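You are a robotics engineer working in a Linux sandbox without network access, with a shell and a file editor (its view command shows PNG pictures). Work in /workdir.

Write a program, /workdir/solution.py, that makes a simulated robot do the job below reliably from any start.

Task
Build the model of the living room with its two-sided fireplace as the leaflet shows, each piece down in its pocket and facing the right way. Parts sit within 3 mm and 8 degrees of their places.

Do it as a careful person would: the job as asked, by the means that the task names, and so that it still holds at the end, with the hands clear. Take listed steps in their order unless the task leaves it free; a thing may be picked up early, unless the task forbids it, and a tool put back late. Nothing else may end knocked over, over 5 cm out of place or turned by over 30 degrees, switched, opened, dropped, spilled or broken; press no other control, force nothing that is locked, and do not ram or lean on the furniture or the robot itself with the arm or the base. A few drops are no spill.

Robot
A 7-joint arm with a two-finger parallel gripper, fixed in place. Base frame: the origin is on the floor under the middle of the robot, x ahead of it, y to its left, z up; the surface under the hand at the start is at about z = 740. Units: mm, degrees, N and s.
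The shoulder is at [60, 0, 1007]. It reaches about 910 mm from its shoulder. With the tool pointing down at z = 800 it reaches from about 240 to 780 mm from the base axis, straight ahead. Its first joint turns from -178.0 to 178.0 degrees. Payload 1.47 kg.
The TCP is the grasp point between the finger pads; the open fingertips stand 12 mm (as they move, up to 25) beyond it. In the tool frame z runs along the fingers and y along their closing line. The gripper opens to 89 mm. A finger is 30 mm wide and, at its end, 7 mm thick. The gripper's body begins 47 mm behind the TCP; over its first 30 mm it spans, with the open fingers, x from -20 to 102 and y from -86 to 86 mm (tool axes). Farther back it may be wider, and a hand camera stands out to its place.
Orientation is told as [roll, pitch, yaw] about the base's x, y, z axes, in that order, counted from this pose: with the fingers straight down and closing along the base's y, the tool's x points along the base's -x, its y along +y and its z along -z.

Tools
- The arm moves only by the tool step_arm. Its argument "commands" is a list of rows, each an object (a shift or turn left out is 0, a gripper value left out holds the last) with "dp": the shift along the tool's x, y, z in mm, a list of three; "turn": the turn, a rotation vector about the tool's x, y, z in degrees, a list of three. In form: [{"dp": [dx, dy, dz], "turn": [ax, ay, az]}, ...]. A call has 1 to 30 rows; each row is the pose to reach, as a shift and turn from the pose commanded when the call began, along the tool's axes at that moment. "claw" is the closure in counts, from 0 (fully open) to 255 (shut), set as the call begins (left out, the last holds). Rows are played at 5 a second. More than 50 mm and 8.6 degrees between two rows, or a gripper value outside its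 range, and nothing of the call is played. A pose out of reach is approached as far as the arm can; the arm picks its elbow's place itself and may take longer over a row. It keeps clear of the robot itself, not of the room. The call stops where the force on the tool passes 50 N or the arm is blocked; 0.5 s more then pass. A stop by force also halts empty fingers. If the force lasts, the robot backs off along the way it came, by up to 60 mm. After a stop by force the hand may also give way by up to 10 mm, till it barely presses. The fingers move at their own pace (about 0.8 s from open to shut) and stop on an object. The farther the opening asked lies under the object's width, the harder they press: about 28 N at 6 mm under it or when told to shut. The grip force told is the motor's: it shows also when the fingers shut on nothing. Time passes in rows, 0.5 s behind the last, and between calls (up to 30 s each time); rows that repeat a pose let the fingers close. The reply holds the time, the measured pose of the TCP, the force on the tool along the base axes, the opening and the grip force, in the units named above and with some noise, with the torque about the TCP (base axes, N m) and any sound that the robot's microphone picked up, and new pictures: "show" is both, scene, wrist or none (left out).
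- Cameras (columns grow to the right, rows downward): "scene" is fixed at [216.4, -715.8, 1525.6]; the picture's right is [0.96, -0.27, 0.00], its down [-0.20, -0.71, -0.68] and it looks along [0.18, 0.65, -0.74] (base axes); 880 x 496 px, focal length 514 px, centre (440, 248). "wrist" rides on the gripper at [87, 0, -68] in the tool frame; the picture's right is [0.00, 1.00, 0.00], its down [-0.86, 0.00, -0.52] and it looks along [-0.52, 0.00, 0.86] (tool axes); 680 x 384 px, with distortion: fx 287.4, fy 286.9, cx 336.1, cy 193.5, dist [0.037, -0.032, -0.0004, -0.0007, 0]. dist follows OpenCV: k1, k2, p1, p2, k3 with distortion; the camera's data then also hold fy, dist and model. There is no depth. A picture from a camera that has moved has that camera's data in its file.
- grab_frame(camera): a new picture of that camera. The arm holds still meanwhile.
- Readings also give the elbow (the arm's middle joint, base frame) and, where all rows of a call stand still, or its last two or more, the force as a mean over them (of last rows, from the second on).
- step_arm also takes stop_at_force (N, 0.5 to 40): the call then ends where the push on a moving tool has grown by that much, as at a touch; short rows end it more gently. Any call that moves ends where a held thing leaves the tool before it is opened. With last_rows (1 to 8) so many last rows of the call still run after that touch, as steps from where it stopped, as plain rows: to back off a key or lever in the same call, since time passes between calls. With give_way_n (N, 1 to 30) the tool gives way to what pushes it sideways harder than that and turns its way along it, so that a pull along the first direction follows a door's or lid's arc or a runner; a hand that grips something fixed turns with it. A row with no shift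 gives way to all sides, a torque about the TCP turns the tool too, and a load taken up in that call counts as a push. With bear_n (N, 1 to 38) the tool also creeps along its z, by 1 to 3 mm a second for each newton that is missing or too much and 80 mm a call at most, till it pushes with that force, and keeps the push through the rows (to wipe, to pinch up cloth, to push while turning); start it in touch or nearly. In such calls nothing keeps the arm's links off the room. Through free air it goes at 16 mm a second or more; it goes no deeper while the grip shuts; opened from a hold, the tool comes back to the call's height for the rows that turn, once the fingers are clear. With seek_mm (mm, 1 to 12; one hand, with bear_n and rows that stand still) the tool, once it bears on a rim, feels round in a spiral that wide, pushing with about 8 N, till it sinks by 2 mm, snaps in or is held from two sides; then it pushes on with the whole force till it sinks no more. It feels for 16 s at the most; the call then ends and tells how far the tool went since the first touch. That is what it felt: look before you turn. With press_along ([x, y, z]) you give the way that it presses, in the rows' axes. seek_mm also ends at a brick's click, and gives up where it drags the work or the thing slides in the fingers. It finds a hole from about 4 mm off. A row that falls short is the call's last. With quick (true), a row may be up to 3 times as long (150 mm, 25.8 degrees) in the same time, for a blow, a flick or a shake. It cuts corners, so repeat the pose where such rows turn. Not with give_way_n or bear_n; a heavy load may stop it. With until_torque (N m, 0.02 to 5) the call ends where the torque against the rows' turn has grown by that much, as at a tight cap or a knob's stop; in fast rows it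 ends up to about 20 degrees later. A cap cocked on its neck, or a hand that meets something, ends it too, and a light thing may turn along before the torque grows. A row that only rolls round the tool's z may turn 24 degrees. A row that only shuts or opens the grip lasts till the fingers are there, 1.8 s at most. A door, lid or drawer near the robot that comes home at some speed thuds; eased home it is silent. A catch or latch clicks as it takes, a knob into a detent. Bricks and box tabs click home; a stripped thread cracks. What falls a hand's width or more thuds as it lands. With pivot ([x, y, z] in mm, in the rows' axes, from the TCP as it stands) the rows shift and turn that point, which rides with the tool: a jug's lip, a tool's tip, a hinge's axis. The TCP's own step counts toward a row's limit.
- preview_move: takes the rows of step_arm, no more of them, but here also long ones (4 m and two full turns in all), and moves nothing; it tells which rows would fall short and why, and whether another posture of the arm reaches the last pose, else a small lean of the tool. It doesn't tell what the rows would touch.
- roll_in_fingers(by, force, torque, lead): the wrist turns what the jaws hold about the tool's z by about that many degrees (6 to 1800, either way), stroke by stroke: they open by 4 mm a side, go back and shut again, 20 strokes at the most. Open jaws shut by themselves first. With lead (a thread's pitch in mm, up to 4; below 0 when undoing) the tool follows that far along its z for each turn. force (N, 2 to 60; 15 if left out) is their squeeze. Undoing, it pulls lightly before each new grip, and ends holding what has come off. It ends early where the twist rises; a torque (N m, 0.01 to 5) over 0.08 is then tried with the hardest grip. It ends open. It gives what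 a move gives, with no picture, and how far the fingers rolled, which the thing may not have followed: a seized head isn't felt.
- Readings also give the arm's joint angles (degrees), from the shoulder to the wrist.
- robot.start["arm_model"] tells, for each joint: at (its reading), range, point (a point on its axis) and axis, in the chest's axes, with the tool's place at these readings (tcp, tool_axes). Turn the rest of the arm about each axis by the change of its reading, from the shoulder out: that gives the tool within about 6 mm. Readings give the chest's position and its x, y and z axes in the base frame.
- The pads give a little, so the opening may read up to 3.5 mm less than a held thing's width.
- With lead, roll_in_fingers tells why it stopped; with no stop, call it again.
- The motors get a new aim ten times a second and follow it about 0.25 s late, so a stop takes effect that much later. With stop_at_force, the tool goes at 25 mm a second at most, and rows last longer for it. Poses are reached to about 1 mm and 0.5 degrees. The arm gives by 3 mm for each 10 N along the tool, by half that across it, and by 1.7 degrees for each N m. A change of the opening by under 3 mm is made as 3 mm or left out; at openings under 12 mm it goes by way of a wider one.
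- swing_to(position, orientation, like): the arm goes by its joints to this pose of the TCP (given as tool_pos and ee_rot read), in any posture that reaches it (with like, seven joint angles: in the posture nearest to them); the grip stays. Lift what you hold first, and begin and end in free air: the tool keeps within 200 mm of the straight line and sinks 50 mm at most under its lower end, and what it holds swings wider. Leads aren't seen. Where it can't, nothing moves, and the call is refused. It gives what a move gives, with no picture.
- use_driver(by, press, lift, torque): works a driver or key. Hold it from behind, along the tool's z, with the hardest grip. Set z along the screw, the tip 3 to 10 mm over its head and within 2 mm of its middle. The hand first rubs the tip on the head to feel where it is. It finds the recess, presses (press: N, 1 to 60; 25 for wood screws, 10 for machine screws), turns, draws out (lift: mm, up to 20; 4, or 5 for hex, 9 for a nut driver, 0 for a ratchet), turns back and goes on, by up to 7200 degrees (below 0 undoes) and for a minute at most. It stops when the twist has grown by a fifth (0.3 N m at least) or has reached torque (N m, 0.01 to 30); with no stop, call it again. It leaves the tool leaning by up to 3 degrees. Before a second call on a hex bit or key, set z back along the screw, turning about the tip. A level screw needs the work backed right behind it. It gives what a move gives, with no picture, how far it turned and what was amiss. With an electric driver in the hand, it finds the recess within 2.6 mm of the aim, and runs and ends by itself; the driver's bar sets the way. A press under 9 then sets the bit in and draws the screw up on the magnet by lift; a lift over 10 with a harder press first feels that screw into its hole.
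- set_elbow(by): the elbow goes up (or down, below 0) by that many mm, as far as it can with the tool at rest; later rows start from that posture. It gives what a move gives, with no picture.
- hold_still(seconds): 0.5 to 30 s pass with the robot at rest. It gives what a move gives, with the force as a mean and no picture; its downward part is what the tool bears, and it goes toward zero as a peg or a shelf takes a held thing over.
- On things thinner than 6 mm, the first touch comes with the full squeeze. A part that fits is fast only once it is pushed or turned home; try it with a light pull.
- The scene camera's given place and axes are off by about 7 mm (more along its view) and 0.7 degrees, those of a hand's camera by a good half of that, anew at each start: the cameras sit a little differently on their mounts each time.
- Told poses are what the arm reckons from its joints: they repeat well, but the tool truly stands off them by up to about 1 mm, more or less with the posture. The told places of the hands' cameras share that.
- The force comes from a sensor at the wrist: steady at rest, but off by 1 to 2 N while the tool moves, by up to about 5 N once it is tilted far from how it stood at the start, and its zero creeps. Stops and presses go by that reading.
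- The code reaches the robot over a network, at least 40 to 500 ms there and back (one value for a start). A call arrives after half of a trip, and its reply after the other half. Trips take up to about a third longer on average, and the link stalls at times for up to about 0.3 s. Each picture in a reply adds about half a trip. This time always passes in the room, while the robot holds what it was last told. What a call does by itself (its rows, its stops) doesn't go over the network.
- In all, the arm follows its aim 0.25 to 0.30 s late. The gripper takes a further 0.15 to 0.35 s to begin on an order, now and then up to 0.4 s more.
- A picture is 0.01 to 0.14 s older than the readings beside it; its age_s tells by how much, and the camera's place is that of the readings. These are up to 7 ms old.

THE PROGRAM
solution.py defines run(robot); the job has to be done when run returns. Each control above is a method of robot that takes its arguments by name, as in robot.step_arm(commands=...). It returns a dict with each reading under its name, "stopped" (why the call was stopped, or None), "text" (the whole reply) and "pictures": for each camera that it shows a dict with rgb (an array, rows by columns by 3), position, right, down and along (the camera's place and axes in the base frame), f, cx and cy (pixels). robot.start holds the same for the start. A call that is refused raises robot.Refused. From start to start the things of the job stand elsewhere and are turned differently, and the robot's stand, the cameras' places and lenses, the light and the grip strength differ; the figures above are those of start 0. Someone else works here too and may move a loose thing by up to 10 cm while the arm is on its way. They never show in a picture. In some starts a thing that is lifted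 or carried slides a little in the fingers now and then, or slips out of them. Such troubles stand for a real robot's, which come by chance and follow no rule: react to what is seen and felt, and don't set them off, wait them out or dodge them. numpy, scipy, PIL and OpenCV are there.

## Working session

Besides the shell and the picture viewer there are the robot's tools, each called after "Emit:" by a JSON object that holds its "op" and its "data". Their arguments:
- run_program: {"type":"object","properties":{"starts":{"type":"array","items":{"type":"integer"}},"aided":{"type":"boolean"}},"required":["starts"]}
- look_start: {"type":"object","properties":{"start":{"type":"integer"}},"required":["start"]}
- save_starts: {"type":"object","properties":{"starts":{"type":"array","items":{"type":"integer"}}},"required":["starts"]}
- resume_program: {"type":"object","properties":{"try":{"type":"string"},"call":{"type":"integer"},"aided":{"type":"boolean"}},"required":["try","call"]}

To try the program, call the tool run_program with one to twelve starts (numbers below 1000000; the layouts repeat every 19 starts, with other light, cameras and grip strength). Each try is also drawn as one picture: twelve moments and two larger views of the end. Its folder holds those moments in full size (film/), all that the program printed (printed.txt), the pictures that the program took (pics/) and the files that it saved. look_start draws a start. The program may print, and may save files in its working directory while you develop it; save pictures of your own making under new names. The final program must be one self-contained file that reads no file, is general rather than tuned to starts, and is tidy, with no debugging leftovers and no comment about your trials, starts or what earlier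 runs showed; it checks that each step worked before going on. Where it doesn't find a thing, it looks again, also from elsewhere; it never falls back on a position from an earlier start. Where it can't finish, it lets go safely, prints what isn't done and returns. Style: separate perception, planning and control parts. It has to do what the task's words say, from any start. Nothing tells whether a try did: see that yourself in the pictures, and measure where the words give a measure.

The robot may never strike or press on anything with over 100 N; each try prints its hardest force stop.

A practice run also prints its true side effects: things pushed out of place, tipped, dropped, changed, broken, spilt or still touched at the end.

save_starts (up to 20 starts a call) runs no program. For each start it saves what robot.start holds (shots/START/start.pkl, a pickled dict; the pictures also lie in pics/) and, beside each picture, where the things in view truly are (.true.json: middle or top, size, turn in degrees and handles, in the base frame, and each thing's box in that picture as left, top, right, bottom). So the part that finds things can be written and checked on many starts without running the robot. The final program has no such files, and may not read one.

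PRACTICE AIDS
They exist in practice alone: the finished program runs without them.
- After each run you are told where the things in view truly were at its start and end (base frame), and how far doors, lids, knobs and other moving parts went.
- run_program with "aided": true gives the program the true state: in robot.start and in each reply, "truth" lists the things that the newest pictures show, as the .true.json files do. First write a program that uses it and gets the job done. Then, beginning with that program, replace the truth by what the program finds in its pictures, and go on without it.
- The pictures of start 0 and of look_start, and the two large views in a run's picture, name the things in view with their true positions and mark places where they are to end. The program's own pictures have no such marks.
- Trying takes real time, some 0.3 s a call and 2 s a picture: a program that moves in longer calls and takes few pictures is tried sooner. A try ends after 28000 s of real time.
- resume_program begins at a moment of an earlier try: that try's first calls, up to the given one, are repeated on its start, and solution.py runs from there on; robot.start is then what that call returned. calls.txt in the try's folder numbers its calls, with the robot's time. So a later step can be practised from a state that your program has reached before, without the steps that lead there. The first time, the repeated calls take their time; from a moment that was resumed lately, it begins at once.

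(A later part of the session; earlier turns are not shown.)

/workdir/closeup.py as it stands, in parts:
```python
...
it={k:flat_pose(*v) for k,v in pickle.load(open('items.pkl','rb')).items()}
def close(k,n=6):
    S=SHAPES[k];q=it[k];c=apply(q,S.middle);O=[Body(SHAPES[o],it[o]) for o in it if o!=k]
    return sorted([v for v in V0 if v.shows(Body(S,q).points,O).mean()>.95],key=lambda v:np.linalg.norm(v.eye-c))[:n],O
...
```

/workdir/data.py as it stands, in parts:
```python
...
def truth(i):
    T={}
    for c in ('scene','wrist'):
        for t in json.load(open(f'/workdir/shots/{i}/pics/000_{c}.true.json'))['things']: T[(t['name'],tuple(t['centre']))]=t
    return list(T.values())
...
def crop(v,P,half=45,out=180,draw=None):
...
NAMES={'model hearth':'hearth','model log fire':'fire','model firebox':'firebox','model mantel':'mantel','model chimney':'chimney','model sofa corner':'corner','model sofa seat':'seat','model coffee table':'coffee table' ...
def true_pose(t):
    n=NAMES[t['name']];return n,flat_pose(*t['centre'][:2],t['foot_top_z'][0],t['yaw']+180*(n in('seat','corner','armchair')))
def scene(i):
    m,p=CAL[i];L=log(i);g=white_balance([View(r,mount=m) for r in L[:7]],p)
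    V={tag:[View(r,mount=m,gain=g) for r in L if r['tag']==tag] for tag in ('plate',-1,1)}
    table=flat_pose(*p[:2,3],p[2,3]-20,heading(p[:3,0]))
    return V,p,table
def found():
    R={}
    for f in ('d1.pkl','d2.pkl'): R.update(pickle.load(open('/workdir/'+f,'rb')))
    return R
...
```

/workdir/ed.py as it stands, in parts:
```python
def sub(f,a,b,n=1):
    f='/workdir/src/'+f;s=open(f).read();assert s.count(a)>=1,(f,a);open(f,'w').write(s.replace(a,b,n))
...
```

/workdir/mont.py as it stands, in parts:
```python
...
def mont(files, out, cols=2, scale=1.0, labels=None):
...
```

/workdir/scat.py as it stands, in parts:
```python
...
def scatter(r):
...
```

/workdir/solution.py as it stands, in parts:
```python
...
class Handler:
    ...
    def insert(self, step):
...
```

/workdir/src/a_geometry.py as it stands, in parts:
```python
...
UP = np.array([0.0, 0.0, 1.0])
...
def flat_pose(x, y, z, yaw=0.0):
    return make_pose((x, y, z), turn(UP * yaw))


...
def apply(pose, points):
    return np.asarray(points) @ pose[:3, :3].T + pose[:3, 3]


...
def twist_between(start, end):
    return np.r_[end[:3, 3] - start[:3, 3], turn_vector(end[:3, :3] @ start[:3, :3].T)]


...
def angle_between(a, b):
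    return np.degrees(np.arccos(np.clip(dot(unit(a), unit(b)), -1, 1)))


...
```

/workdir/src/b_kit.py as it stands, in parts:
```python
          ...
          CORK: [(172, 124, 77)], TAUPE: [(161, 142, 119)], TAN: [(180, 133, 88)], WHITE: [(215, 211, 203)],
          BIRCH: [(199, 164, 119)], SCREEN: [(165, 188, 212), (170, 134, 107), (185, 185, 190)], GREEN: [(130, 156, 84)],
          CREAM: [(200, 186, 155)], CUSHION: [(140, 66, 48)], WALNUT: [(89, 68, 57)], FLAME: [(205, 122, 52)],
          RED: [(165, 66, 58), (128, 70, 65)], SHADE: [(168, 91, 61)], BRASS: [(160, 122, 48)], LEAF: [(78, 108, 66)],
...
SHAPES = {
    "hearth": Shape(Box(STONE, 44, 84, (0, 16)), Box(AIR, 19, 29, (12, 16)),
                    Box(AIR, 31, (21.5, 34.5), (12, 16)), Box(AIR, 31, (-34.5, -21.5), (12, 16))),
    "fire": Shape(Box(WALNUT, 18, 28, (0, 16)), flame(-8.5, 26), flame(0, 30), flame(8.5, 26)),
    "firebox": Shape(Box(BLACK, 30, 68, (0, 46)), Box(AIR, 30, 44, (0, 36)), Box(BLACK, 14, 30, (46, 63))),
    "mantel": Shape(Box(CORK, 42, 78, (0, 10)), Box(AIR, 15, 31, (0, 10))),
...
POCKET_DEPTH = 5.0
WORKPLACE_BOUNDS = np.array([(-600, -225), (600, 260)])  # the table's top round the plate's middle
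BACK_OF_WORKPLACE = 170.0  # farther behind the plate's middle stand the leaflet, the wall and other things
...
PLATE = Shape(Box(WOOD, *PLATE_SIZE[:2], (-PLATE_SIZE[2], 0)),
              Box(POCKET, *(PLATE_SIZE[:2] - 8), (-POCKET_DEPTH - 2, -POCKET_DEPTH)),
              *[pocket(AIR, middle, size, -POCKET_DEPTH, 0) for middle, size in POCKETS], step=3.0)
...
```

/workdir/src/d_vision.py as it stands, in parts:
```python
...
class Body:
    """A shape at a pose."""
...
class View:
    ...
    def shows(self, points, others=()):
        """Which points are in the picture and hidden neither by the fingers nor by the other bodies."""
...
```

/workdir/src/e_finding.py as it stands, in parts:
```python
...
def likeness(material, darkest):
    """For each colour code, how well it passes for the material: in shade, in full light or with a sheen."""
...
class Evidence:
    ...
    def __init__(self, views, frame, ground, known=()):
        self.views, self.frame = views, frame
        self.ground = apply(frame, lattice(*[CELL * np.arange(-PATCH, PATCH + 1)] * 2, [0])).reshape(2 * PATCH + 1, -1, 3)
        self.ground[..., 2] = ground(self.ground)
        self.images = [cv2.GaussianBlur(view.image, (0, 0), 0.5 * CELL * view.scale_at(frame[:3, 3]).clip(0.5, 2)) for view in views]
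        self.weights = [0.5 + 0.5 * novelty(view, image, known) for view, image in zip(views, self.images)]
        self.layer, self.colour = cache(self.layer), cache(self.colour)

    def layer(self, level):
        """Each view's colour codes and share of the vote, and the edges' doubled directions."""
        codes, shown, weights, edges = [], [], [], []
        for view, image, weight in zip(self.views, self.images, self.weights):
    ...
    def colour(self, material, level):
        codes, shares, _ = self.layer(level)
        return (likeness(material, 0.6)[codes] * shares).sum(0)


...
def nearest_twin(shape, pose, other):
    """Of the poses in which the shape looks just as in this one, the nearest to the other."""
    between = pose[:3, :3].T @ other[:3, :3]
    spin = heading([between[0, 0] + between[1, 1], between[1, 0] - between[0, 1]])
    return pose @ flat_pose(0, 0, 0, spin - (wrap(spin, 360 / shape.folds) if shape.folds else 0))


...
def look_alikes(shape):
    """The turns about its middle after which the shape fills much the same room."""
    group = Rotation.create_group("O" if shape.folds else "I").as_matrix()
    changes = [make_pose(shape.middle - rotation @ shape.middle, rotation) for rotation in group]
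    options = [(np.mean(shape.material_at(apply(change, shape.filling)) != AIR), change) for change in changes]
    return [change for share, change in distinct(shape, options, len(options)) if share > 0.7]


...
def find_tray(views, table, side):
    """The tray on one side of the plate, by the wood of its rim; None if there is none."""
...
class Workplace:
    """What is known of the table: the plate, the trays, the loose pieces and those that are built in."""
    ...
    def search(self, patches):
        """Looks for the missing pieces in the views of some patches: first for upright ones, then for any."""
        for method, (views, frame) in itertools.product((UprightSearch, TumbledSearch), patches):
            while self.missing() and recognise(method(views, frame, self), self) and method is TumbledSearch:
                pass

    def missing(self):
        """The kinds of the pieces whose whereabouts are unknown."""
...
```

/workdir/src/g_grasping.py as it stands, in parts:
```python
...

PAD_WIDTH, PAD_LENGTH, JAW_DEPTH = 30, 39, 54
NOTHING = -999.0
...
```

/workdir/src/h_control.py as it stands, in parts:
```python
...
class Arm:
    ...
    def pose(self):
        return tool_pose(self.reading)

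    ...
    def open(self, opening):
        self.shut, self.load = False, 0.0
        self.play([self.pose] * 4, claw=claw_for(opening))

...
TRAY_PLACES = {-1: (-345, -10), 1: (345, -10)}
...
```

```bash
cd /workdir; for f in build.py ed.py data.py det.py scat.py show.py brief.py stock.py dev/log.py dev/scatter.py; do echo "#### $f"; cat $f; done; nproc; free -m; ls runs | tail -20
```

```text
#### build.py
import glob,sys
s=''.join(open(f).read() for f in sorted(glob.glob('/workdir/src/*.py')))
if len(sys.argv)==1: s=''.join(l for l in s.splitlines(True) if '# DEBUG' not in l)
for f in sys.argv[1:]: s+='\n\n'+open(f).read()
open('/workdir/solution.py','w').write(s.rstrip()+'\n')
#### ed.py
def sub(f,a,b,n=1):
    f='/workdir/src/'+f;s=open(f).read();assert s.count(a)>=1,(f,a);open(f,'w').write(s.replace(a,b,n))
def between(f,a,b,new):
    f='/workdir/src/'+f;s=open(f).read();i=s.index(a);j=s.index(b,i) if b else len(s);open(f,'w').write(s[:i]+new+s[j:])
#### data.py
from lib import *
import os
def log(i): return pickle.load(open([f for f in glob.glob(f'/workdir/runs/00[789]_start{i}/log.pkl')][0],'rb'))
def truth(i):
    T={}
    for c in ('scene','wrist'):
        for t in json.load(open(f'/workdir/shots/{i}/pics/000_{c}.true.json'))['things']: T[(t['name'],tuple(t['centre']))]=t
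    return list(T.values())
CAL=pickle.load(open('/workdir/cal.pkl','rb')) if os.path.exists('/workdir/cal.pkl') else {}
def views(i):
    m,p=CAL[i];L=log(i)
    return {tag:[View(r,mount=m) for r in L if r['tag']==tag] for tag in ('plate',-1,1)},p
def crop(v,P,half=45,out=180,draw=None):
    c=v.project(np.array(P,float));s=out/(2*half*v.scale_at(np.array(P,float)))
    M=np.array([[s,0,out/2-s*c[0]],[0,s,out/2-s*c[1]]])
    im=np.clip(cv2.warpAffine(v.image,M,(out,out),flags=cv2.INTER_CUBIC),0,255)[:,:,::-1].astype(np.uint8).copy()
    for b,col in draw or []:
        cs=visible_contours(v,b.shape,b.pose,[])
        for q in v.project(apply(b.pose,cs.point))*s+M[:,2]:
            if 0<=q[0]<out-1 and 0<=q[1]<out-1: im[int(q[1]+.5),int(q[0]+.5)]=col
    return im
NAMES={'model hearth':'hearth','model log fire':'fire','model firebox':'firebox','model mantel':'mantel','model chimney':'chimney','model sofa corner':'corner','model sofa seat':'seat','model coffee table':'coffee table','model media unit':'media unit','model television':'television','model ottoman':'ottoman','model armchair':'armchair','model pedestal table':'pedestal','model vase':'vase','model window seat':'window','model floor lamp':'lamp','model potted plant':'plant'}
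def true_pose(t):
    n=NAMES[t['name']];return n,flat_pose(*t['centre'][:2],t['foot_top_z'][0],t['yaw']+180*(n in('seat','corner','armchair')))
def scene(i):
    m,p=CAL[i];L=log(i);g=white_balance([View(r,mount=m) for r in L[:7]],p)
    V={tag:[View(r,mount=m,gain=g) for r in L if r['tag']==tag] for tag in ('plate',-1,1)}
    table=flat_pose(*p[:2,3],p[2,3]-20,heading(p[:3,0]))
    return V,p,table
def found():
    R={}
    for f in ('d1.pkl','d2.pkl'): R.update(pickle.load(open('/workdir/'+f,'rb')))
    return R
def u8(a): return np.clip(a,0,255)[...,::-1].astype(np.uint8).copy()
#### det.py
from data import *
import sys
ALL=list(SHAPES)+['seat','armchair','ottoman'];R={}
for i in map(int,sys.argv[2:]):
    V,p,table=scene(i);T=[true_pose(t) for t in truth(i)];t=time.time()
    trays=[find_tray(V[side],table,side) for side in (-1,1)];plate=Body(PLATE,p)
    def ground(P): return table[2,3]+np.maximum(20*plate.covers(P),5*np.any([b.covers(P) for b in trays],0))
    Es={side:Evidence(V[side],table@flat_pose(side*360,-10,0),(185,205),ground) for side in (-1,1)}
    left=list(ALL);found=[]
    for lying in (False,True):
        for side in (-1,1):
            f=recognise(Es[side],V[side],left,found,ground,lying);found+=f
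            for b in f: left.remove(b.kind)
    out=[]
    for b in found:
        c=[twist_between(q,nearest_twin(b.shape,b.pose,q)) for n,q in T if n==b.kind];e=min(c,key=lambda e:np.linalg.norm(e[:3])) if c else np.zeros(6)
        tilt=angle_between(b.pose[:3,2],UP);bad=np.abs(e).max()>1.3 and np.abs(e[:3]).max()<50
        if bad or tilt>.2 or b.score[1]<.5 or max(b.score[2]+[0])>.8*b.score[0]: out.append(f"   {b.kind} {b.score[0]:.2f} {b.score[1]:.2f} riv {max(b.score[2]+[0])} tilt {tilt:.1f} {e.round(1) if bad else ''}")
    print(i,'missing',left,round(time.time()-t));print('\n'.join(out))
    R[i]=([(b.kind,b.pose) for b in found],[b.pose for b in trays])
pickle.dump(R,open(sys.argv[1],'wb'))
#### scat.py
from show import *
from data import NAMES,crop
def scatter(r):
    S=pickle.load(open(f'/workdir/runs/{r}/scatter.pkl','rb'));s=S[0]
    W=Workplace(s['table'],Body(PLATE,s['plate'],'plate'),[Body(TRAY,q,'tray') for q in s['trays']],[Body(SHAPES[k],q,k) for k,q in s['loose']],{LEAFLET[i]:Body(SHAPES[LEAFLET[i].kind],q,LEAFLET[i].kind) for i,q in s['built']})
    seen={s['place']:[View(x,mount=s['mount'],gain=s['gain']) for x in s['readings']] for s in S}
    T=[]
    for x in reversed([x for s in S for x in s['readings']]):
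        tr=x['truth']
        for t in (tr if isinstance(tr,list) else sum(tr.values(),[])):
            if t['name'] in NAMES and not any(k==NAMES[t['name']] and np.linalg.norm(c-t['centre'])<40 for k,c,_ in T): T.append((NAMES[t['name']],np.array(t['centre']),t['tilt']))
    return W,seen,T
if __name__=='__main__':
  import lib
  for r in sys.argv[1:]:
    W,seen,T=scatter(r);print('==',r);t=time.time()
    def nt(what,**e):
        if what=='candidate':
            b=Body(SHAPES[e['kind']],e['pose']);d,tl=min([(np.linalg.norm(b.middle-c),tl) for k,c,tl in T if k==e['kind']]+[(999,0)])
            if e['taken'] or d<15 or e['credit']>.3: print(f"  {'T' if e['tumbled'] else 'U'} {'TAKEN' if e['taken'] else '-'} {e['kind']} {e['first']:.2f}>{e['credit']:.2f} d{d:.0f} tilt {angle_between(b.pose[:3,2],UP):.0f}/{tl}  {time.time()-t:.0f}s",flush=True)
    lib.note=nt
    W.search([(V,W.table@flat_pose(*p,0)) for p,V in seen.items()])
    print('missing',[(k,[apply(inverse(W.table),c).round(0).tolist() for kk,c,_ in T if kk==k]) for k in W.missing()])
    pickle.dump([(b.kind,b.pose) for b in W.loose],open(f'/workdir/runs/{r}/found.pkl','wb'))
  import resource;print('MB',resource.getrusage(0).ru_maxrss//1024)
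#### show.py
from lib import *
import sys
def load(run): 
    d=glob.glob(f'/workdir/runs/{run}*')[0];return (d,*pickle.load(open(d+'/log.pkl','rb')))
def fmt(v):
    if isinstance(v,np.ndarray): return str(v.round(2)) if v.ndim==1 else None
    if isinstance(v,(float,np.floating)): return f'{v:.2f}'
    if isinstance(v,tuple): return ' '.join(map(fmt,v))
    if isinstance(v,list) and len(v)>7: return None
    if isinstance(v,list) and v and isinstance(v[0],np.ndarray): return None
    return str(v)
def rview(d,LOG,CALLS,call):
    cal=[e for e in LOG if e['what']=='cal'][0];r=dict(CALLS[call-1][2]);p=dict(r['pictures']['wrist'])
    p['rgb']=cv2.imread(sorted(glob.glob(d+'/pics/*_wrist.png'),key=lambda f:int(f.split('/')[-1].split('_')[0]))[sum('wrist' in c[2]['pictures'] for c in CALLS[:call])])[...,::-1];r['pictures']={'wrist':p}
    return View(r,mount=cal['mount'],gain=cal['gain'])
def draw(v,bodies,s=1.4):
    im=cv2.resize(np.clip(v.image,0,255)[...,::-1].astype(np.uint8),None,fx=s,fy=s,interpolation=cv2.INTER_CUBIC)
    for b in bodies:
        cs=visible_contours(v,b.shape,b.pose,[o for o in bodies if o is not b])
        for q in (v.project(apply(b.pose,cs.point))+.5)*s: cv2.circle(im,(int(q[0]),int(q[1])),0,(0,255,0),1)
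    return im
def ev(LOG,what,call): return [e for e in LOG if e['what']==what and e['call']<=call][-1]
if __name__=='__main__':
    d,LOG,CALLS,st=load(sys.argv[1]);a,b=(int(x) for x in sys.argv[2:4]);only=sys.argv[4:]
    for e in LOG:
        if a<=e['call']<=b and (not only or e['what'] in only): print(e['call'],e['what'],' '.join(f'{k}={fmt(v)}' for k,v in e.items() if k not in('what','call') and fmt(v)))
#### brief.py
from show import *
for r in sys.argv[1:]:
    d,LOG,CALLS,st=load(r);print('==',r,len(CALLS));out=[]
    for e in LOG:
        w=e['what'];c=e['call']
        if w=='plan': out.append(f"[{c} {e['kind']}{'' if e['final'] else '>park'}"+(f" lean{e['lean']:.0f}" if e['lean']>20 else '')+']')
        if w=='setback': out.append(f"\n  {c} SETBACK {e['why']}")
        if w=='found' and e['new'] and c>40: out.append(f"FOUND{int(e['lying'])} "+','.join(f"{k} {s[1]:.2f} tilt{angle_between(p[:3,2],UP):.0f} z{p[2,3]:.0f}" for k,p,s in e['new']))
        if w=='found' and e['lying'] and e['missing']: out.append(f"MISSING {e['missing']}")
        if w=='seated' and e['amount']>40 and (e['support']<.25 or e['raised']>2.8 or np.linalg.norm(e['off'][:3])>3 or np.linalg.norm(e['off'][3:])>7): out.append(f"UNSEATED({c} {e['kind']} n{e['views']} a{e['amount']:.0f} s{e['support']:.2f} r{e['raised']:.1f} {e['off'].round(1)})")
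        if w=='held' and e['slid']>e['kept']+.1: out.append(f"SLID({c} {e['kept']:.2f}>{e['slid']:.2f} {e['by'][[0,2,4]].round(1)})")
        if w=='insert' and e['left']>1.4: out.append(f"LEFT({c} {e['left']:.1f})")
    print(' '.join(out))
#### stock.py
from show import *
def stock(r,call,k=0):
    d,LOG,CALLS,st=load(r);S=[e for e in LOG if e['what']=='stock' and e['call']==call][k]
    pics=[k+1 for k,c in enumerate(CALLS) if 'wrist' in c[2]['pictures'] and k<call]
    V=[rview(d,LOG,CALLS,[p for p in pics if np.allclose(tool_pose(CALLS[p-1][2]),t)][-1]) for t in S['tools']]
    W=Workplace(S['table'],Body(PLATE,S['plate'],'plate'),[Body(TRAY,q,'tray') for q in S['trays']],[Body(SHAPES[k],q,k) for k,q in S['loose']])
    left=list(LEAFLET)
    for k,q in S['built']:
        s=min((s for s in left if s.kind==k),key=lambda s:np.linalg.norm((W.plate.pose@s.place)[:2,3]-q[:2,3]));left.remove(s);W.built[s]=Body(SHAPES[k],q,k)
    return W,V,S['table']@flat_pose(*S['place'],0),LOG
#### dev/log.py
import pickle, traceback
LOG, CALLS = [], []
def note(what, **kw): LOG.append(dict(what=what, call=len(CALLS), **kw))
class Proxy:
    def __init__(self, robot):
        self._r = robot; self.start = robot.start; self.Refused = robot.Refused
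    def __getattr__(self, name):
        f = getattr(self._r, name)
        def g(**kw):
            r = f(**kw)
            s = dict(r); s['pictures'] = {c: {k: v for k, v in p.items() if k != 'rgb'} for c, p in (r.get('pictures') or {}).items()}
            CALLS.append((name, kw, s)); return r
        return g
_run = run
def run(robot):
    try: _run(Proxy(robot))
    except Exception: print(len(CALLS), ' '.join(l.strip() for l in traceback.format_exc().splitlines() if 'File' in l or l[0]!=' ')[-260:], CALLS[-1][2]['stopped'])
    finally: pickle.dump((LOG, CALLS, robot.start), open('log.pkl', 'wb'))
#### dev/scatter.py
def run(robot):
    R=Proxy(robot); B=Builder(R); S=B.scout; arm=S.arm; out=[]
    rng=np.random.default_rng(int(abs(robot.start['tool_pos'][1]*10+robot.start['pictures']['wrist']['f']*100)))
    def snap(tag):
        W=S.workplace
        for place in ((-250,-20),(250,-20),(0,-10)):
            rs=S.visit(stations_round(*place,next(S.bearings),290))
            out.append(dict(tag=tag,place=place,readings=[dict(r) for r in rs],mount=S.mount,gain=S.gain,table=W.table,plate=W.plate.pose,trays=[t.pose for t in W.trays],loose=[(b.kind,b.pose) for b in W.loose],built=[(LEAFLET.index(s),b.pose) for s,b in W.built.items()]))
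    try:
        S.find_plate(); S.survey(); W=S.workplace
        for step in [LEAFLET[i] for i in (0,2,5,6,8,11,17)]: B.advance(step)
        ghosts=[]
        for piece in sorted(W.loose,key=lambda b:rng.random()):
            try:
                P=B.planner(piece); tr=P.aside()
                if not tr: continue
                H=Handler(S,P,tr); H.take(False)
                for _ in range(30):
                    mode=rng.integers(4)
                    x,y=[(rng.choice([-1,1])*rng.uniform(160,225),rng.uniform(-110,110)),(rng.uniform(-160,160),rng.uniform(-135,-110)),(rng.uniform(-150,150),rng.uniform(-100,100)),(rng.choice([-1,1])*rng.uniform(160,200),rng.uniform(-110,110))][mode]
                    at=apply(W.table,[x,y,0]); at[2]=W.ground(at)
                    tool=make_pose(at+UP*45,hand_turn(heading(at)+180+rng.uniform(-90,90),direction(rng.uniform(0,360))*rng.choice([0,15,30,40])))
                    hover=H.above(H.terrain,tool,H.load_points,5)
                    path=S.navigator.route(H.terrain,arm.pose,hover,H.load_points,30)
                    if path: break
                arm.follow(path); arm.open(FULL_OPENING); piece.pose=make_pose(at); arm.follow([shifted(arm.pose,40*UP)])
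                ghosts.append(piece)
            except Setback as e:
                print(piece.kind,e); arm.let_go(W.table[2,3]); ghosts.append(piece)
        W.loose=[b for b in W.loose if b not in ghosts]
        snap('end')
    except Exception: print(traceback.format_exc()[-600:])
    finally:
        pickle.dump((LOG, CALLS, robot.start), open('log.pkl', 'wb')); pickle.dump(out,open('scatter.pkl','wb'))
2
               total        used        free      shared  buff/cache   available
Mem:            3984         328        3513          13         363        3656
Swap:              0           0           0
009_start16
009_start17
009_start18
010_start0
011_start0
012_start0
013_start0
014_start2
014_start4
014_start5
014_start6
014_start7
014_start8
015_start2
015_start3
015_start6
015_start8
016_start0
016_start5
016_start9
```

```bash
cd /workdir && cat lib.py && cat > /tmp/e1.py <<'EOF'
import sys; sys.path.insert(0,'/workdir')
from ed import *
sub('b_kit.py',"SCREEN: [(165, 188, 212), (170, 134, 107), (185, 185, 190)], GREEN: [(130, 156, 84)],","GREEN: [(130, 156, 84)],\n          SCREEN: [(165, 188, 212), (170, 134, 107), (185, 185, 190), (195, 215, 240), (195, 155, 125), (225, 225, 235)],")
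sub('b_kit.py',"WORKPLACE_BOUNDS = np.array([(-600, -225), (600, 260)])  # the table's top round the plate's middle","WORKPLACE_BOUNDS = np.array([(-600, -225), (600, 205)])  # the free part of the table's top, round the plate's middle")
sub('e_finding.py','''        self.layer, self.colour = cache(self.layer), cache(self.colour)

    def layer(self, level):
        """Each view's colour codes and share of the vote, and the edges' doubled directions."""
        codes,''','''        self.layers, self.votes = {}, {}

    def layer(self, level):
        """Each view's colour codes and share of the vote, and the edges' doubled directions."""
        if level not in self.layers:
            self.layers[level] = self.gather(level)
        return self.layers[level]

    def gather(self, level):
        codes,''')
sub('e_finding.py','''        codes, shares, _ = self.layer(level)
        return (likeness(material, 0.6)[codes] * shares).sum(0)
''','''        if (material, level) not in self.votes:
            codes, shares, _ = self.layer(level)
            self.votes[material, level] = (likeness(material, 0.6)[codes] * shares).sum(0)
        return self.votes[material, level]
''')
sub('g_grasping.py',"30, 39, 54","30, 39, 49")
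EOF
python3 /tmp/e1.py && python3 build.py && python3 -c "import solution" && wc -l solution.py
```

```text
import glob,sys,types
_m=sys.modules[__name__]
for _f in sorted(glob.glob('/workdir/src/*.py')): exec(compile(open(_f).read(),_f,'exec'),globals())
import pickle,json,time
from mont import mont
np.set_printoptions(precision=2,suppress=True,linewidth=170)
def note(*a,**k): pass
2105 solution.py
```

```bash
cd /workdir && cat > det.py <<'EOF'
from data import *
import sys,lib
OLD=found()
for i in map(int,sys.argv[1:]):
    V,p,table=scene(i);T=[true_pose(t) for t in truth(i) if t['name'] in NAMES];t=time.time()
    W=Workplace(table,Body(PLATE,p,'plate'));W.trays=[find_tray(V[s],table,s) for s in (-1,1)]
    C=[];lib.note=lambda w,**e:C.append(e) if w=='candidate' else None
    W.search([(V[s],table@flat_pose(*TRAY_PLACES[s],0)) for s in (-1,1)])
    out=[]
    for b in W.loose:
        c=[twist_between(q,nearest_twin(b.shape,b.pose,q)) for n,q in OLD[i][0] if n==b.kind];e=min(c,key=lambda e:np.linalg.norm(e[:3])) if c else np.full(6,99)
        tilt=angle_between(b.pose[:3,2],UP);bad=np.abs(e).max()>1.3
        n=[x for x in C if x['pose'] is b.pose][-1]
        if bad or tilt>.2 or n['credit']<.56 or n['tumbled']: out.append(f"   {b.kind} {'T' if n['tumbled'] else 'U'} {n['first']:.2f} {n['credit']:.2f} tilt {tilt:.1f} {e.round(1) if bad else ''}")
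    print(i,'missing',W.missing(),round(time.time()-t),'s; best rejected',max([(round(x['credit'],2),x['kind']) for x in C if not x['taken']],default=None));print('\n'.join(out),flush=True)
    pickle.dump(([(b.kind,b.pose) for b in W.loose],[b.pose for b in W.trays]),open(f'/workdir/o1/det{i}.pkl','wb'))
import resource;print('MB',resource.getrusage(0).ru_maxrss//1024)
EOF
export OMP_NUM_THREADS=1 OPENBLAS_NUM_THREADS=1; nohup python3 det.py $(seq 0 18) > o1/det.txt 2>&1 &
sleep 45; cat o1/det.txt
```

```text
bash: o1/det.txt: Not a directory
cat: o1/det.txt: Not a directory
```

Emit:
{"op": "run_program", "data": {"starts": [19]}}

```text
start 19: the program ran to its end; ended at 1812 s after 516 calls; force stops 0; side effects: none; picture: runs/017_start19/film.png
truly, at the start (base frame, mm): model hearth middle [451.0, 312.0, 753.0], turned 2.0 degrees; model log fire middle [369.0, 361.0, 760.0], turned -86.0 degrees; model firebox middle [500.0, -229.0, 776.0], turned -2.0 degrees; model mantel middle [420.0, -233.0, 750.0], turned 2.0 degrees; model chimney middle [578.0, -357.0, 768.0], turned 4.0 degrees; model sofa corner middle [291.0, 436.0, 766.0], turned -87.0 degrees; model sofa seat middle [289.0, 361.0, 766.0], turned -93.0 degrees; model sofa seat middle [358.0, 289.0, 766.0], turned 134.0 degrees; model coffee table middle [423.0, 443.0, 757.0], turned -174.0 degrees; model media unit middle [511.0, 392.0, 758.0], turned -97.0 degrees; model television middle [476.0, -364.0, 767.0], turned 125.0 degrees; model ottoman middle [292.0, 286.0, 758.0], turned -90.0 degrees; model ottoman middle [325.0, -336.0, 758.0], turned -115.0 degrees; model armchair middle [369.0, 436.0, 771.0], turned -85.0 degrees; model armchair middle [409.0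, -321.0, 771.0], turned -83.0 degrees; model pedestal table middle [405.0, -429.0, 760.0], turned -32.0 degrees
truly, at the end (base frame, mm): model hearth middle [454.0, 7.0, 763.0], turned -87.0 degrees; model log fire middle [453.0, 6.0, 782.0], turned -87.0 degrees; model firebox middle [454.0, 6.0, 798.0], turned 94.0 degrees; model mantel middle [454.0, 7.0, 818.0], turned 94.0 degrees; model chimney middle [454.0, 6.0, 846.0], turned 94.0 degrees; model sofa corner middle [352.0, 164.0, 776.0], turned -87.0 degrees; model sofa seat middle [399.0, 166.0, 776.0], turned -177.0 degrees; model sofa seat middle [355.0, 117.0, 776.0], turned -87.0 degrees; model coffee table middle [436.0, 96.0, 767.0], turned -87.0 degrees; model media unit middle [545.0, 134.0, 768.0], turned -87.0 degrees; model television middle [545.0, 134.0, 799.0], turned -87.0 degrees; model ottoman middle [499.0, -49.0, 768.0], turned 158.0 degrees; model ottoman middle [377.0, -55.0, 768.0], turned -8.0 degrees; model armchair middle [502.0, -104.0, 781.0], turned 3.0 degrees; model armchair middle [380.0, -111.0, 781.0], turned 3.0 degrees; model pedestal table middle [441.0, -102.0, 775.0], turned 19.0 degrees
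television: the piece does not seem to sit in its place; looking again
armchair: another piece has been moved; looking again
ottoman: the piece slipped in the fingers or out of them; looking again
ottoman: the piece does not seem to sit in its place; looking again
ottoman: the way to the piece is not free; looking again
ottoman: a move was refused (row 1 steps farther than a row can; nothing moved); looking again
ottoman: the piece did not stay as it was put; looking again
The model is built.
```

View /workdir/runs/017_start19/film.png

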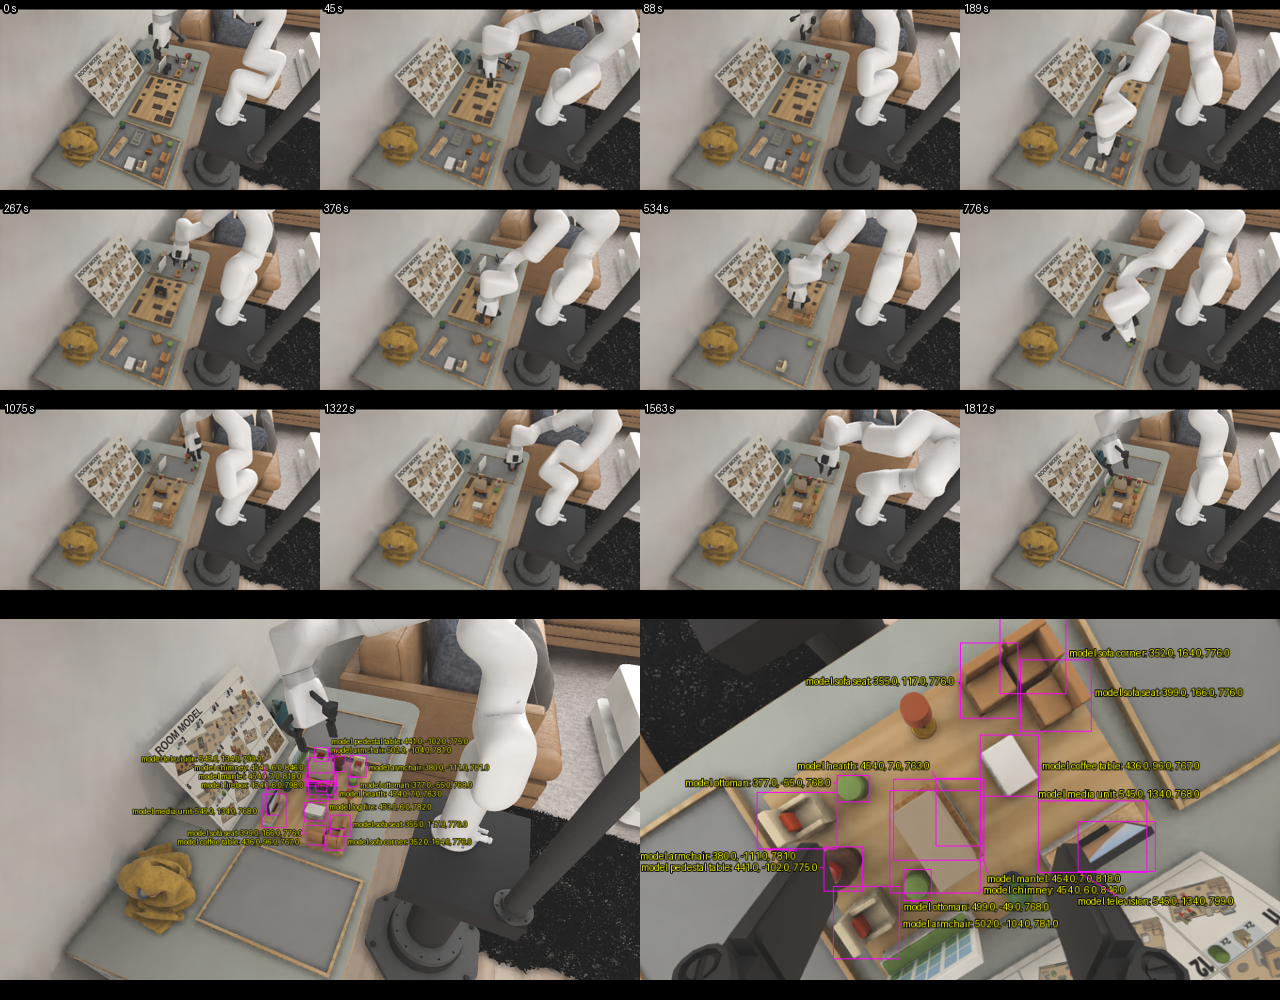

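```bash
cd /workdir; rm -f o1 o2; mkdir -p o1; export OMP_NUM_THREADS=1 OPENBLAS_NUM_THREADS=1; nohup python3 det.py $(seq 0 18) > o1/det.txt 2>&1 &
cd /workdir; ls runs/017_start19; head -c 600 runs/017_start19/calls.txt; grep -n -i "refus\|stop" runs/017_start19/calls.txt | grep -v stop_at | head; ls runs/017_start19/pics | wc -l
```

```text
calls.txt
film
film.png
pics
printed.txt
solution.py
1 2.9 s step_arm
2 4.3 s set_elbow
3 8.4 s step_arm
4 12.5 s step_arm
5 15.9 s step_arm
6 18.8 s step_arm
7 23.7 s step_arm
8 28.2 s step_arm
9 31.8 s step_arm
10 36.9 s step_arm
11 40.7 s step_arm
12 44.6 s step_arm
13 53.7 s step_arm
14 56.6 s step_arm
15 60.2 s step_arm
16 63.9 s step_arm
17 67.7 s step_arm
18 71.6 s step_arm
19 75.0 s step_arm
20 80.9 s step_arm
21 84.7 s step_arm
22 88.4 s step_arm
23 92.3 s step_arm
24 95.3 s step_arm
25 99.8 s step_arm
26 103.6 s step_arm
27 138.3 s step_arm
28 143.1 s step_arm
29 147.2 s step_arm
30 149.4 s step_arm
31 151.4 s step_arm
32 153.7 s step_512
```

```bash
cd /workdir && ls -l --time-style=full-iso runs/017_start19/pics | sed -n '2p;$p'; ls -l --time-style=full-iso runs/017_start19; sleep 240; cat o1/det.txt; cat closeup.py mont.py
```

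```text
-rw-r--r-- 1 agent agent    197 1970-01-01 00:00:00.000000000 +0000 000_scene.json
-rw-r--r-- 1 agent agent 379862 1970-01-01 00:00:00.000000000 +0000 574_wrist.png
total 1628
-rw-r--r-- 1 agent agent   10911 1970-01-01 00:00:00.000000000 +0000 calls.txt
drwxr-xr-x 2 agent agent    4096 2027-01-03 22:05:41.225703752 +0000 film
-rw-r--r-- 1 agent agent 1513898 1970-01-01 00:00:00.000000000 +0000 film.png
drwxr-xr-x 2 agent agent   20480 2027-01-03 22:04:54.117489682 +0000 pics
-rw-r--r-- 1 agent agent     498 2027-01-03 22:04:56.949702133 +0000 printed.txt
-rw-r--r-- 1 agent agent  108951 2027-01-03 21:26:01.755437112 +0000 solution.py
0 missing [] 33 s; best rejected (np.float64(0.26), 'television')
   fire U 0.54 0.54 tilt 0.0 
   ottoman U 0.77 0.76 tilt 178.8 [   0.     0.1   21.3   53.8 -170.5   -0. ]
1 missing [] 29 s; best rejected (np.float64(0.47), 'fire')
   ottoman U 0.61 0.69 tilt 175.1 [   0.4   -1.    21.1 -164.7  -59.6    0. ]
   fire T 0.47 0.46 tilt 0.0 
2 missing [] 22 s; best rejected (np.float64(0.24), 'chimney')
   fire U 0.56 0.54 tilt 0.0 
   ottoman U 0.80 0.80 tilt 178.2 [   0.     0.    21.1   92.6 -152.2    0. ]
   vase U 0.69 0.69 tilt 5.3 [ 1.7 -1.3  0.8 -3.4 -4.   0. ]
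3 missing [] 27 s; best rejected (np.float64(0.45), 'fire')
   ottoman U 0.70 0.70 tilt 176.8 [  -0.5   -0.2   20.9 -136.2  112.7   -0. ]
   television U 0.57 0.61 tilt 5.5 
   window U 0.53 0.51 tilt 0.0 
   vase U 0.37 0.65 tilt 83.0 
   fire T 0.45 0.45 tilt 0.0 
4 missing [] 27 s; best rejected (np.float64(0.47), 'fire')
   window U 0.53 0.53 tilt 0.0 
   fire T 0.47 0.47 tilt 0.0 
5 missing [] 24 s; best rejected (np.float64(0.33), 'television')
   fire U 0.55 0.55 tilt 0.0 
   ottoman U 0.77 0.73 tilt 179.6 [   0.1   -0.1   21.1 -174.9  -40.8    0. ]
6 missing [] 23 s; best rejected (np.float64(0.23), 'chimney')
   ottoman U 0.77 0.73 tilt 178.8 [ -0.   -0.   21.  176.4  29.1  -0. ]
   fire U 0.52 0.52 tilt 0.0 
   ottoman U 0.74 0.74 tilt 178.7 [  -0.1   -0.    21.3  -69.6 -164.6   -0. ]
7 missing [] 24 s; best rejected None
   ottoman U 0.78 0.78 tilt 178.1 [   0.1   -0.    21.1   90.8 -153.2   -0. ]
8 missing [] 26 s; best rejected (np.float64(0.47), 'fire')
   window U 0.53 0.54 tilt 0.0 
   fire T 0.48 0.47 tilt 0.0 
from data import *
import sys
L=pickle.load(open('runs/004_start0/log.pkl','rb'));he=pickle.load(open('he0.pkl','rb'));V0=[View(l,mount=nudged(np.eye(4),he[:6])) for l in L[15:]]
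it={k:flat_pose(*v) for k,v in pickle.load(open('items.pkl','rb')).items()}
def close(k,n=6):
    S=SHAPES[k];q=it[k];c=apply(q,S.middle);O=[Body(SHAPES[o],it[o]) for o in it if o!=k]
    return sorted([v for v in V0 if v.shows(Body(S,q).points,O).mean()>.95],key=lambda v:np.linalg.norm(v.eye-c))[:n],O
if __name__=='__main__':
    ims=[]
    for k in sys.argv[1:]:
        S=SHAPES[k];q=it[k];c=apply(q,S.middle);VV,O=close(k)
        ims+=[crop(v,c,S.radius*1.1,230) for v in VV]+[crop(v,c,S.radius*1.1,230,[(Body(S,q),(255,255,0))]) for v in VV]
        print(k,[round(float(edge_support(S,q,[v],O)[0]),2) for v in VV],[round(float(colour_support(S,q,[v],O)),2) for v in VV])
    mont(ims,'v/a.png',6)
import sys, cv2, numpy as np
def mont(files, out, cols=2, scale=1.0, labels=None):
    ims=[cv2.imread(f) if isinstance(f,str) else f for f in files]
    h=max(i.shape[0] for i in ims); w=max(i.shape[1] for i in ims)
    rows=(len(ims)+cols-1)//cols
    M=np.zeros((rows*h,cols*w,3),np.uint8)
    for k,i in enumerate(ims):
        i=i.copy()
        cv2.putText(i,str(labels[k] if labels else k),(3,16),0,0.55,(0,0,255),2)
        M[k//cols*h:k//cols*h+i.shape[0],k%cols*w:k%cols*w+i.shape[1]]=i
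    if scale!=1: M=cv2.resize(M,None,fx=scale,fy=scale,interpolation=cv2.INTER_CUBIC if scale>1 else cv2.INTER_AREA)
    cv2.imwrite(out,M)
```

```bash
cd /workdir && export OMP_NUM_THREADS=1 OPENBLAS_NUM_THREADS=1; cat > t.py <<'EOF'
from closeup import *
ims=[]
k='ottoman';S=SHAPES[k];q=it[k];c=apply(q,S.middle);VV,O=close(k,10)
print([ (round(angle_between(v.eye-c,UP)),round(np.linalg.norm(v.eye-c))) for v in VV])
ims+=[crop(v,c,24,250) for v in VV]
from scat import scatter
W,seen,T=scatter('016_start5')
for k,c,tl in T:
    if k=='ottoman':
        print(c,tl)
        VV=sorted([v for V in seen.values() for v in V if v.shows(c[None]).all()],key=lambda v:np.linalg.norm(v.eye-c))[:5]
        ims+=[crop(v,c,24,250) for v in VV]
mont(ims,'v/a.png',5)
EOF
python3 t.py
```

```text
[(20, 190), (27, 201), (37, 223), (39, 230), (48, 269), (52, 292), (54, 306), (56, 317), (60, 357)]
[429. 172. 774.] 90
[612. 352. 753.] 180
```

View /workdir/v/a.png

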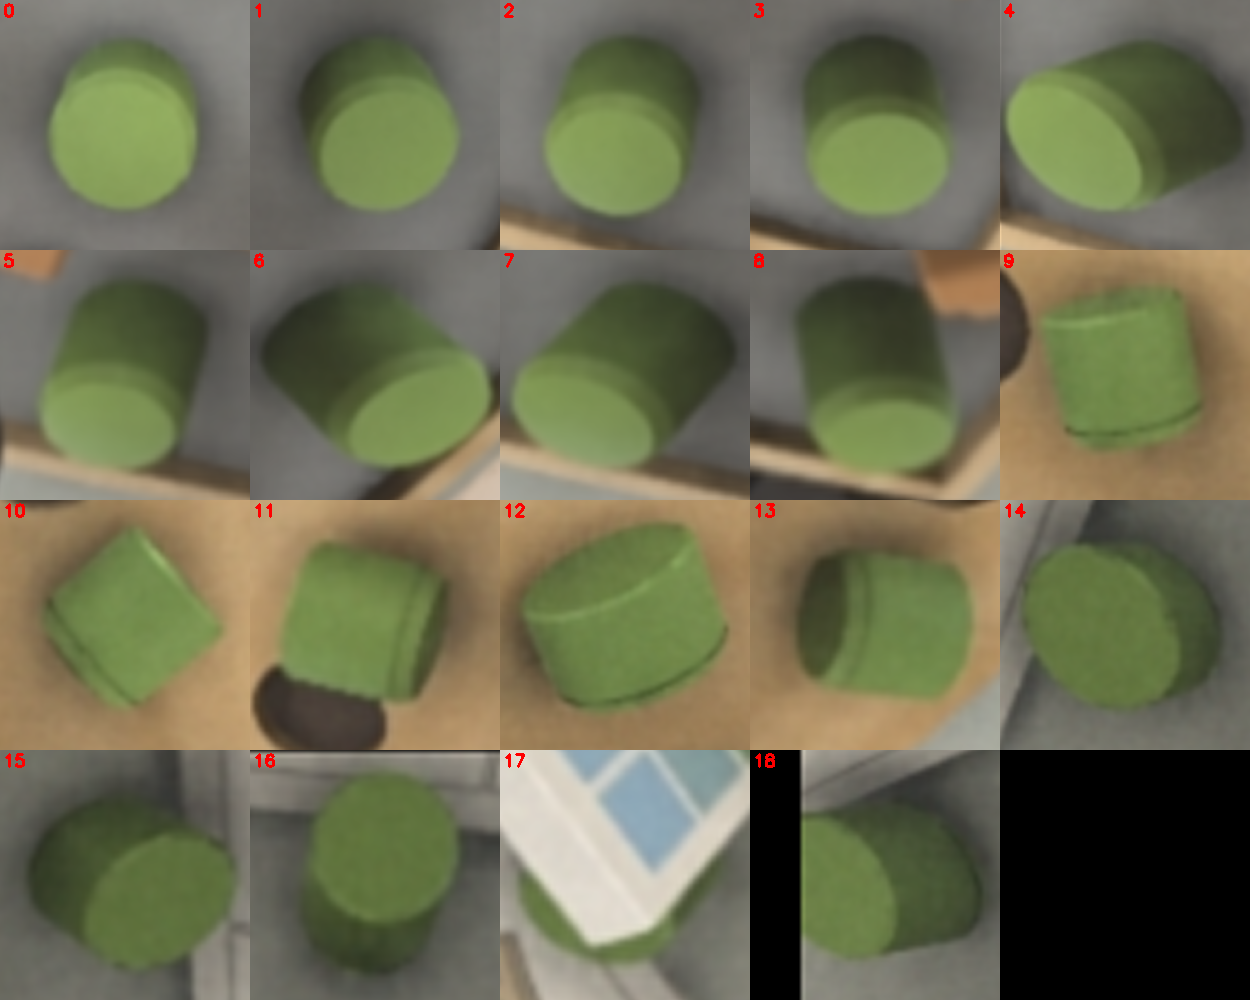

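```bash
cd /workdir && export OMP_NUM_THREADS=1 OPENBLAS_NUM_THREADS=1; sed -n '/^9 /,$p' o1/det.txt; cat lathefit.py; cat > t.py <<'EOF'
from closeup import *
for t in truth(0):
    if t['name'] in ('model ottoman','model coffee table','model mantel','model log fire'): print({k:v for k,v in t.items() if k in('name','size','centre','foot_top_z')})
print({k:len(look_alikes(s)) for k,s in SHAPES.items()})
ims=[]
for k in ('coffee table','fire'):
    S=SHAPES[k];q=it[k];c=apply(q,S.middle);VV,O=close(k,10)
    ims+=[crop(v,c,S.radius*1.1,250) for v in (VV*2)[:10]]
mont(ims,'v/a.png',5)
EOF
python3 t.py
```

```text
9 missing [] 20 s; best rejected (np.float64(0.29), 'chimney')
   ottoman U 0.78 0.79 tilt 177.8 [ -0.1   0.1  21.1 176.5  21.1   0. ]
   fire U 0.53 0.54 tilt 0.0 
   ottoman U 0.62 0.73 tilt 179.1 [  -0.1    0.1   21.1   70.7 -164.6    0. ]
10 missing [] 21 s; best rejected (np.float64(0.24), 'television')
   ottoman U 0.79 0.75 tilt 179.2 [   0.    -0.1   21.3  132.8 -120.4   -0. ]
   ottoman U 0.79 0.78 tilt 178.2 [   0.1   -0.2   21.3  -87.9 -155.    -0. ]
11 missing [] 19 s; best rejected None
   fire U 0.56 0.55 tilt 0.0 
   window U 0.80 0.80 tilt 0.9 
   ottoman U 0.78 0.76 tilt 178.0 [   0.1   -0.2   21.3 -163.2  -70.9    0. ]
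   firebox U 0.73 0.73 tilt 5.1 
12 missing [] 19 s; best rejected (np.float64(0.26), 'television')
   ottoman U 0.72 0.73 tilt 178.3 [ -0.1   0.1  21.  149.6 -97.1  -0. ]
   fire U 0.52 0.50 tilt 0.0 
   ottoman U 0.81 0.81 tilt 179.5 [ -0.1  -0.1  21.  177.7  25.   -0. ]
   vase U 0.68 0.67 tilt 0.0 [99 99 99 99 99 99]
13 missing [] 21 s; best rejected (np.float64(0.43), 'fire')
   ottoman U 0.70 0.70 tilt 177.5 [ -0.4  -0.2  21.1  -5.6 177.4  -0. ]
   ottoman U 0.70 0.71 tilt 177.0 [   0.2   -0.7   21.4 -169.3  -51.5   -0. ]
   window U 0.55 0.55 tilt 0.0 
   fire T 0.43 0.43 tilt 0.0 
from data import *
from scipy.optimize import minimize
R=found()
L=pickle.load(open('runs/004_start0/log.pkl','rb'));he=pickle.load(open('he0.pkl','rb'));VV=[View(l,mount=nudged(np.eye(4),he[:6])) for l in L[30:]]
it={k:flat_pose(*v) for k,v in pickle.load(open('items.pkl','rb')).items()}
D=[(VV,it['vase'],0)]
for i in (3,17,1,9,16):
    V,p,table=scene(i);q=[q for k,q in R[i][0] if k=='vase'][0]
    if i==17:
        c=apply(q,[0,0,12]);q=flat_pose(*c[:2],table[2,3],heading(table[:3,0])+90)@SHAPES['vase'].rests[1]
    D.append((V[1],q,i in(3,17)))
def shape(x): return Shape(Lathe(RED,[(x[0],0),(x[0],x[1]),(x[2],x[3]),(x[4],x[5]),(x[6],x[7]),(x[8],x[9]),(x[10],x[11])]))
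x=np.array([7.5,6,9.2,9.5,10.4,16,10.4,22,7.4,26.5,8,28.5])
def cost(x):
    s=shape(x);c=0
    for vs,q,ly in D:
        for v in vs:
            cs=visible_contours(v,s,q,[])
            cs=cs.where(cs.rim)
            if cs.count: e=find_edges(v,cs,q,2.5);c+=(1+2*ly)*np.average(e.strength*np.exp(-.5*(e.offset/.6)**2),weights=e.expected+1e-6)
    return -c
for rep in range(3):
    s=shape(x);D=[(vs,fit_pose(s,q,vs,[],[5,5,3,10,10,10] if ly else [3,3,.3,.01,.01,.01],(5,4,3,2,2)),ly) for vs,q,ly in D]
    best=cost(x)
    for k in range(12):
        for d in (.25,-.25):
            while True:
                y=x.copy();y[k]+=d*(1+(k%2 and k<10));c=cost(y)
                if c<best-.02: x,best=y,c
                else: break
    print(x,best,[angle_between(q[:3,2],UP).round(1) for _,q,ly in D if ly],shape(x).rests[1][:3,2],flush=True)
s=shape(x);ims=[]
for vs,q,ly in D[:3]: ims+=[crop(v,apply(q,[0,0,14]),24,240,[(Body(s,q),(255,255,0))]) for v in vs[1:7]]
mont(ims,'v/a.png',6)
{'name': 'model log fire', 'centre': [369.0, 361.0, 760.0], 'size': [18.0, 28.0, 30.0], 'foot_top_z': [745.0, 775.0]}
{'name': 'model mantel', 'centre': [420.0, -233.0, 750.0], 'size': [42.0, 78.0, 10.0], 'foot_top_z': [745.0, 755.0]}
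{'name': 'model coffee table', 'centre': [423.0, 443.0, 757.0], 'size': [36.0, 52.0, 24.0], 'foot_top_z': [745.0, 769.0]}
{'name': 'model ottoman', 'centre': [292.0, 286.0, 758.0], 'size': [27.0, 27.0, 26.0], 'foot_top_z': [745.0, 770.0]}
{'name': 'model ottoman', 'centre': [325.0, -336.0, 758.0], 'size': [27.0, 27.0, 26.0], 'foot_top_z': [745.0, 770.0]}
{'hearth': 2, 'fire': 1, 'firebox': 1, 'mantel': 2, 'chimney': 4, 'corner': 18, 'seat': 9, 'coffee table': 6, 'media unit': 4, 'television': 4, 'armchair': 5, 'ottoman': 30, 'pedestal': 1, 'vase': 30, 'window': 1, 'lamp': 1, 'plant': 2}
```

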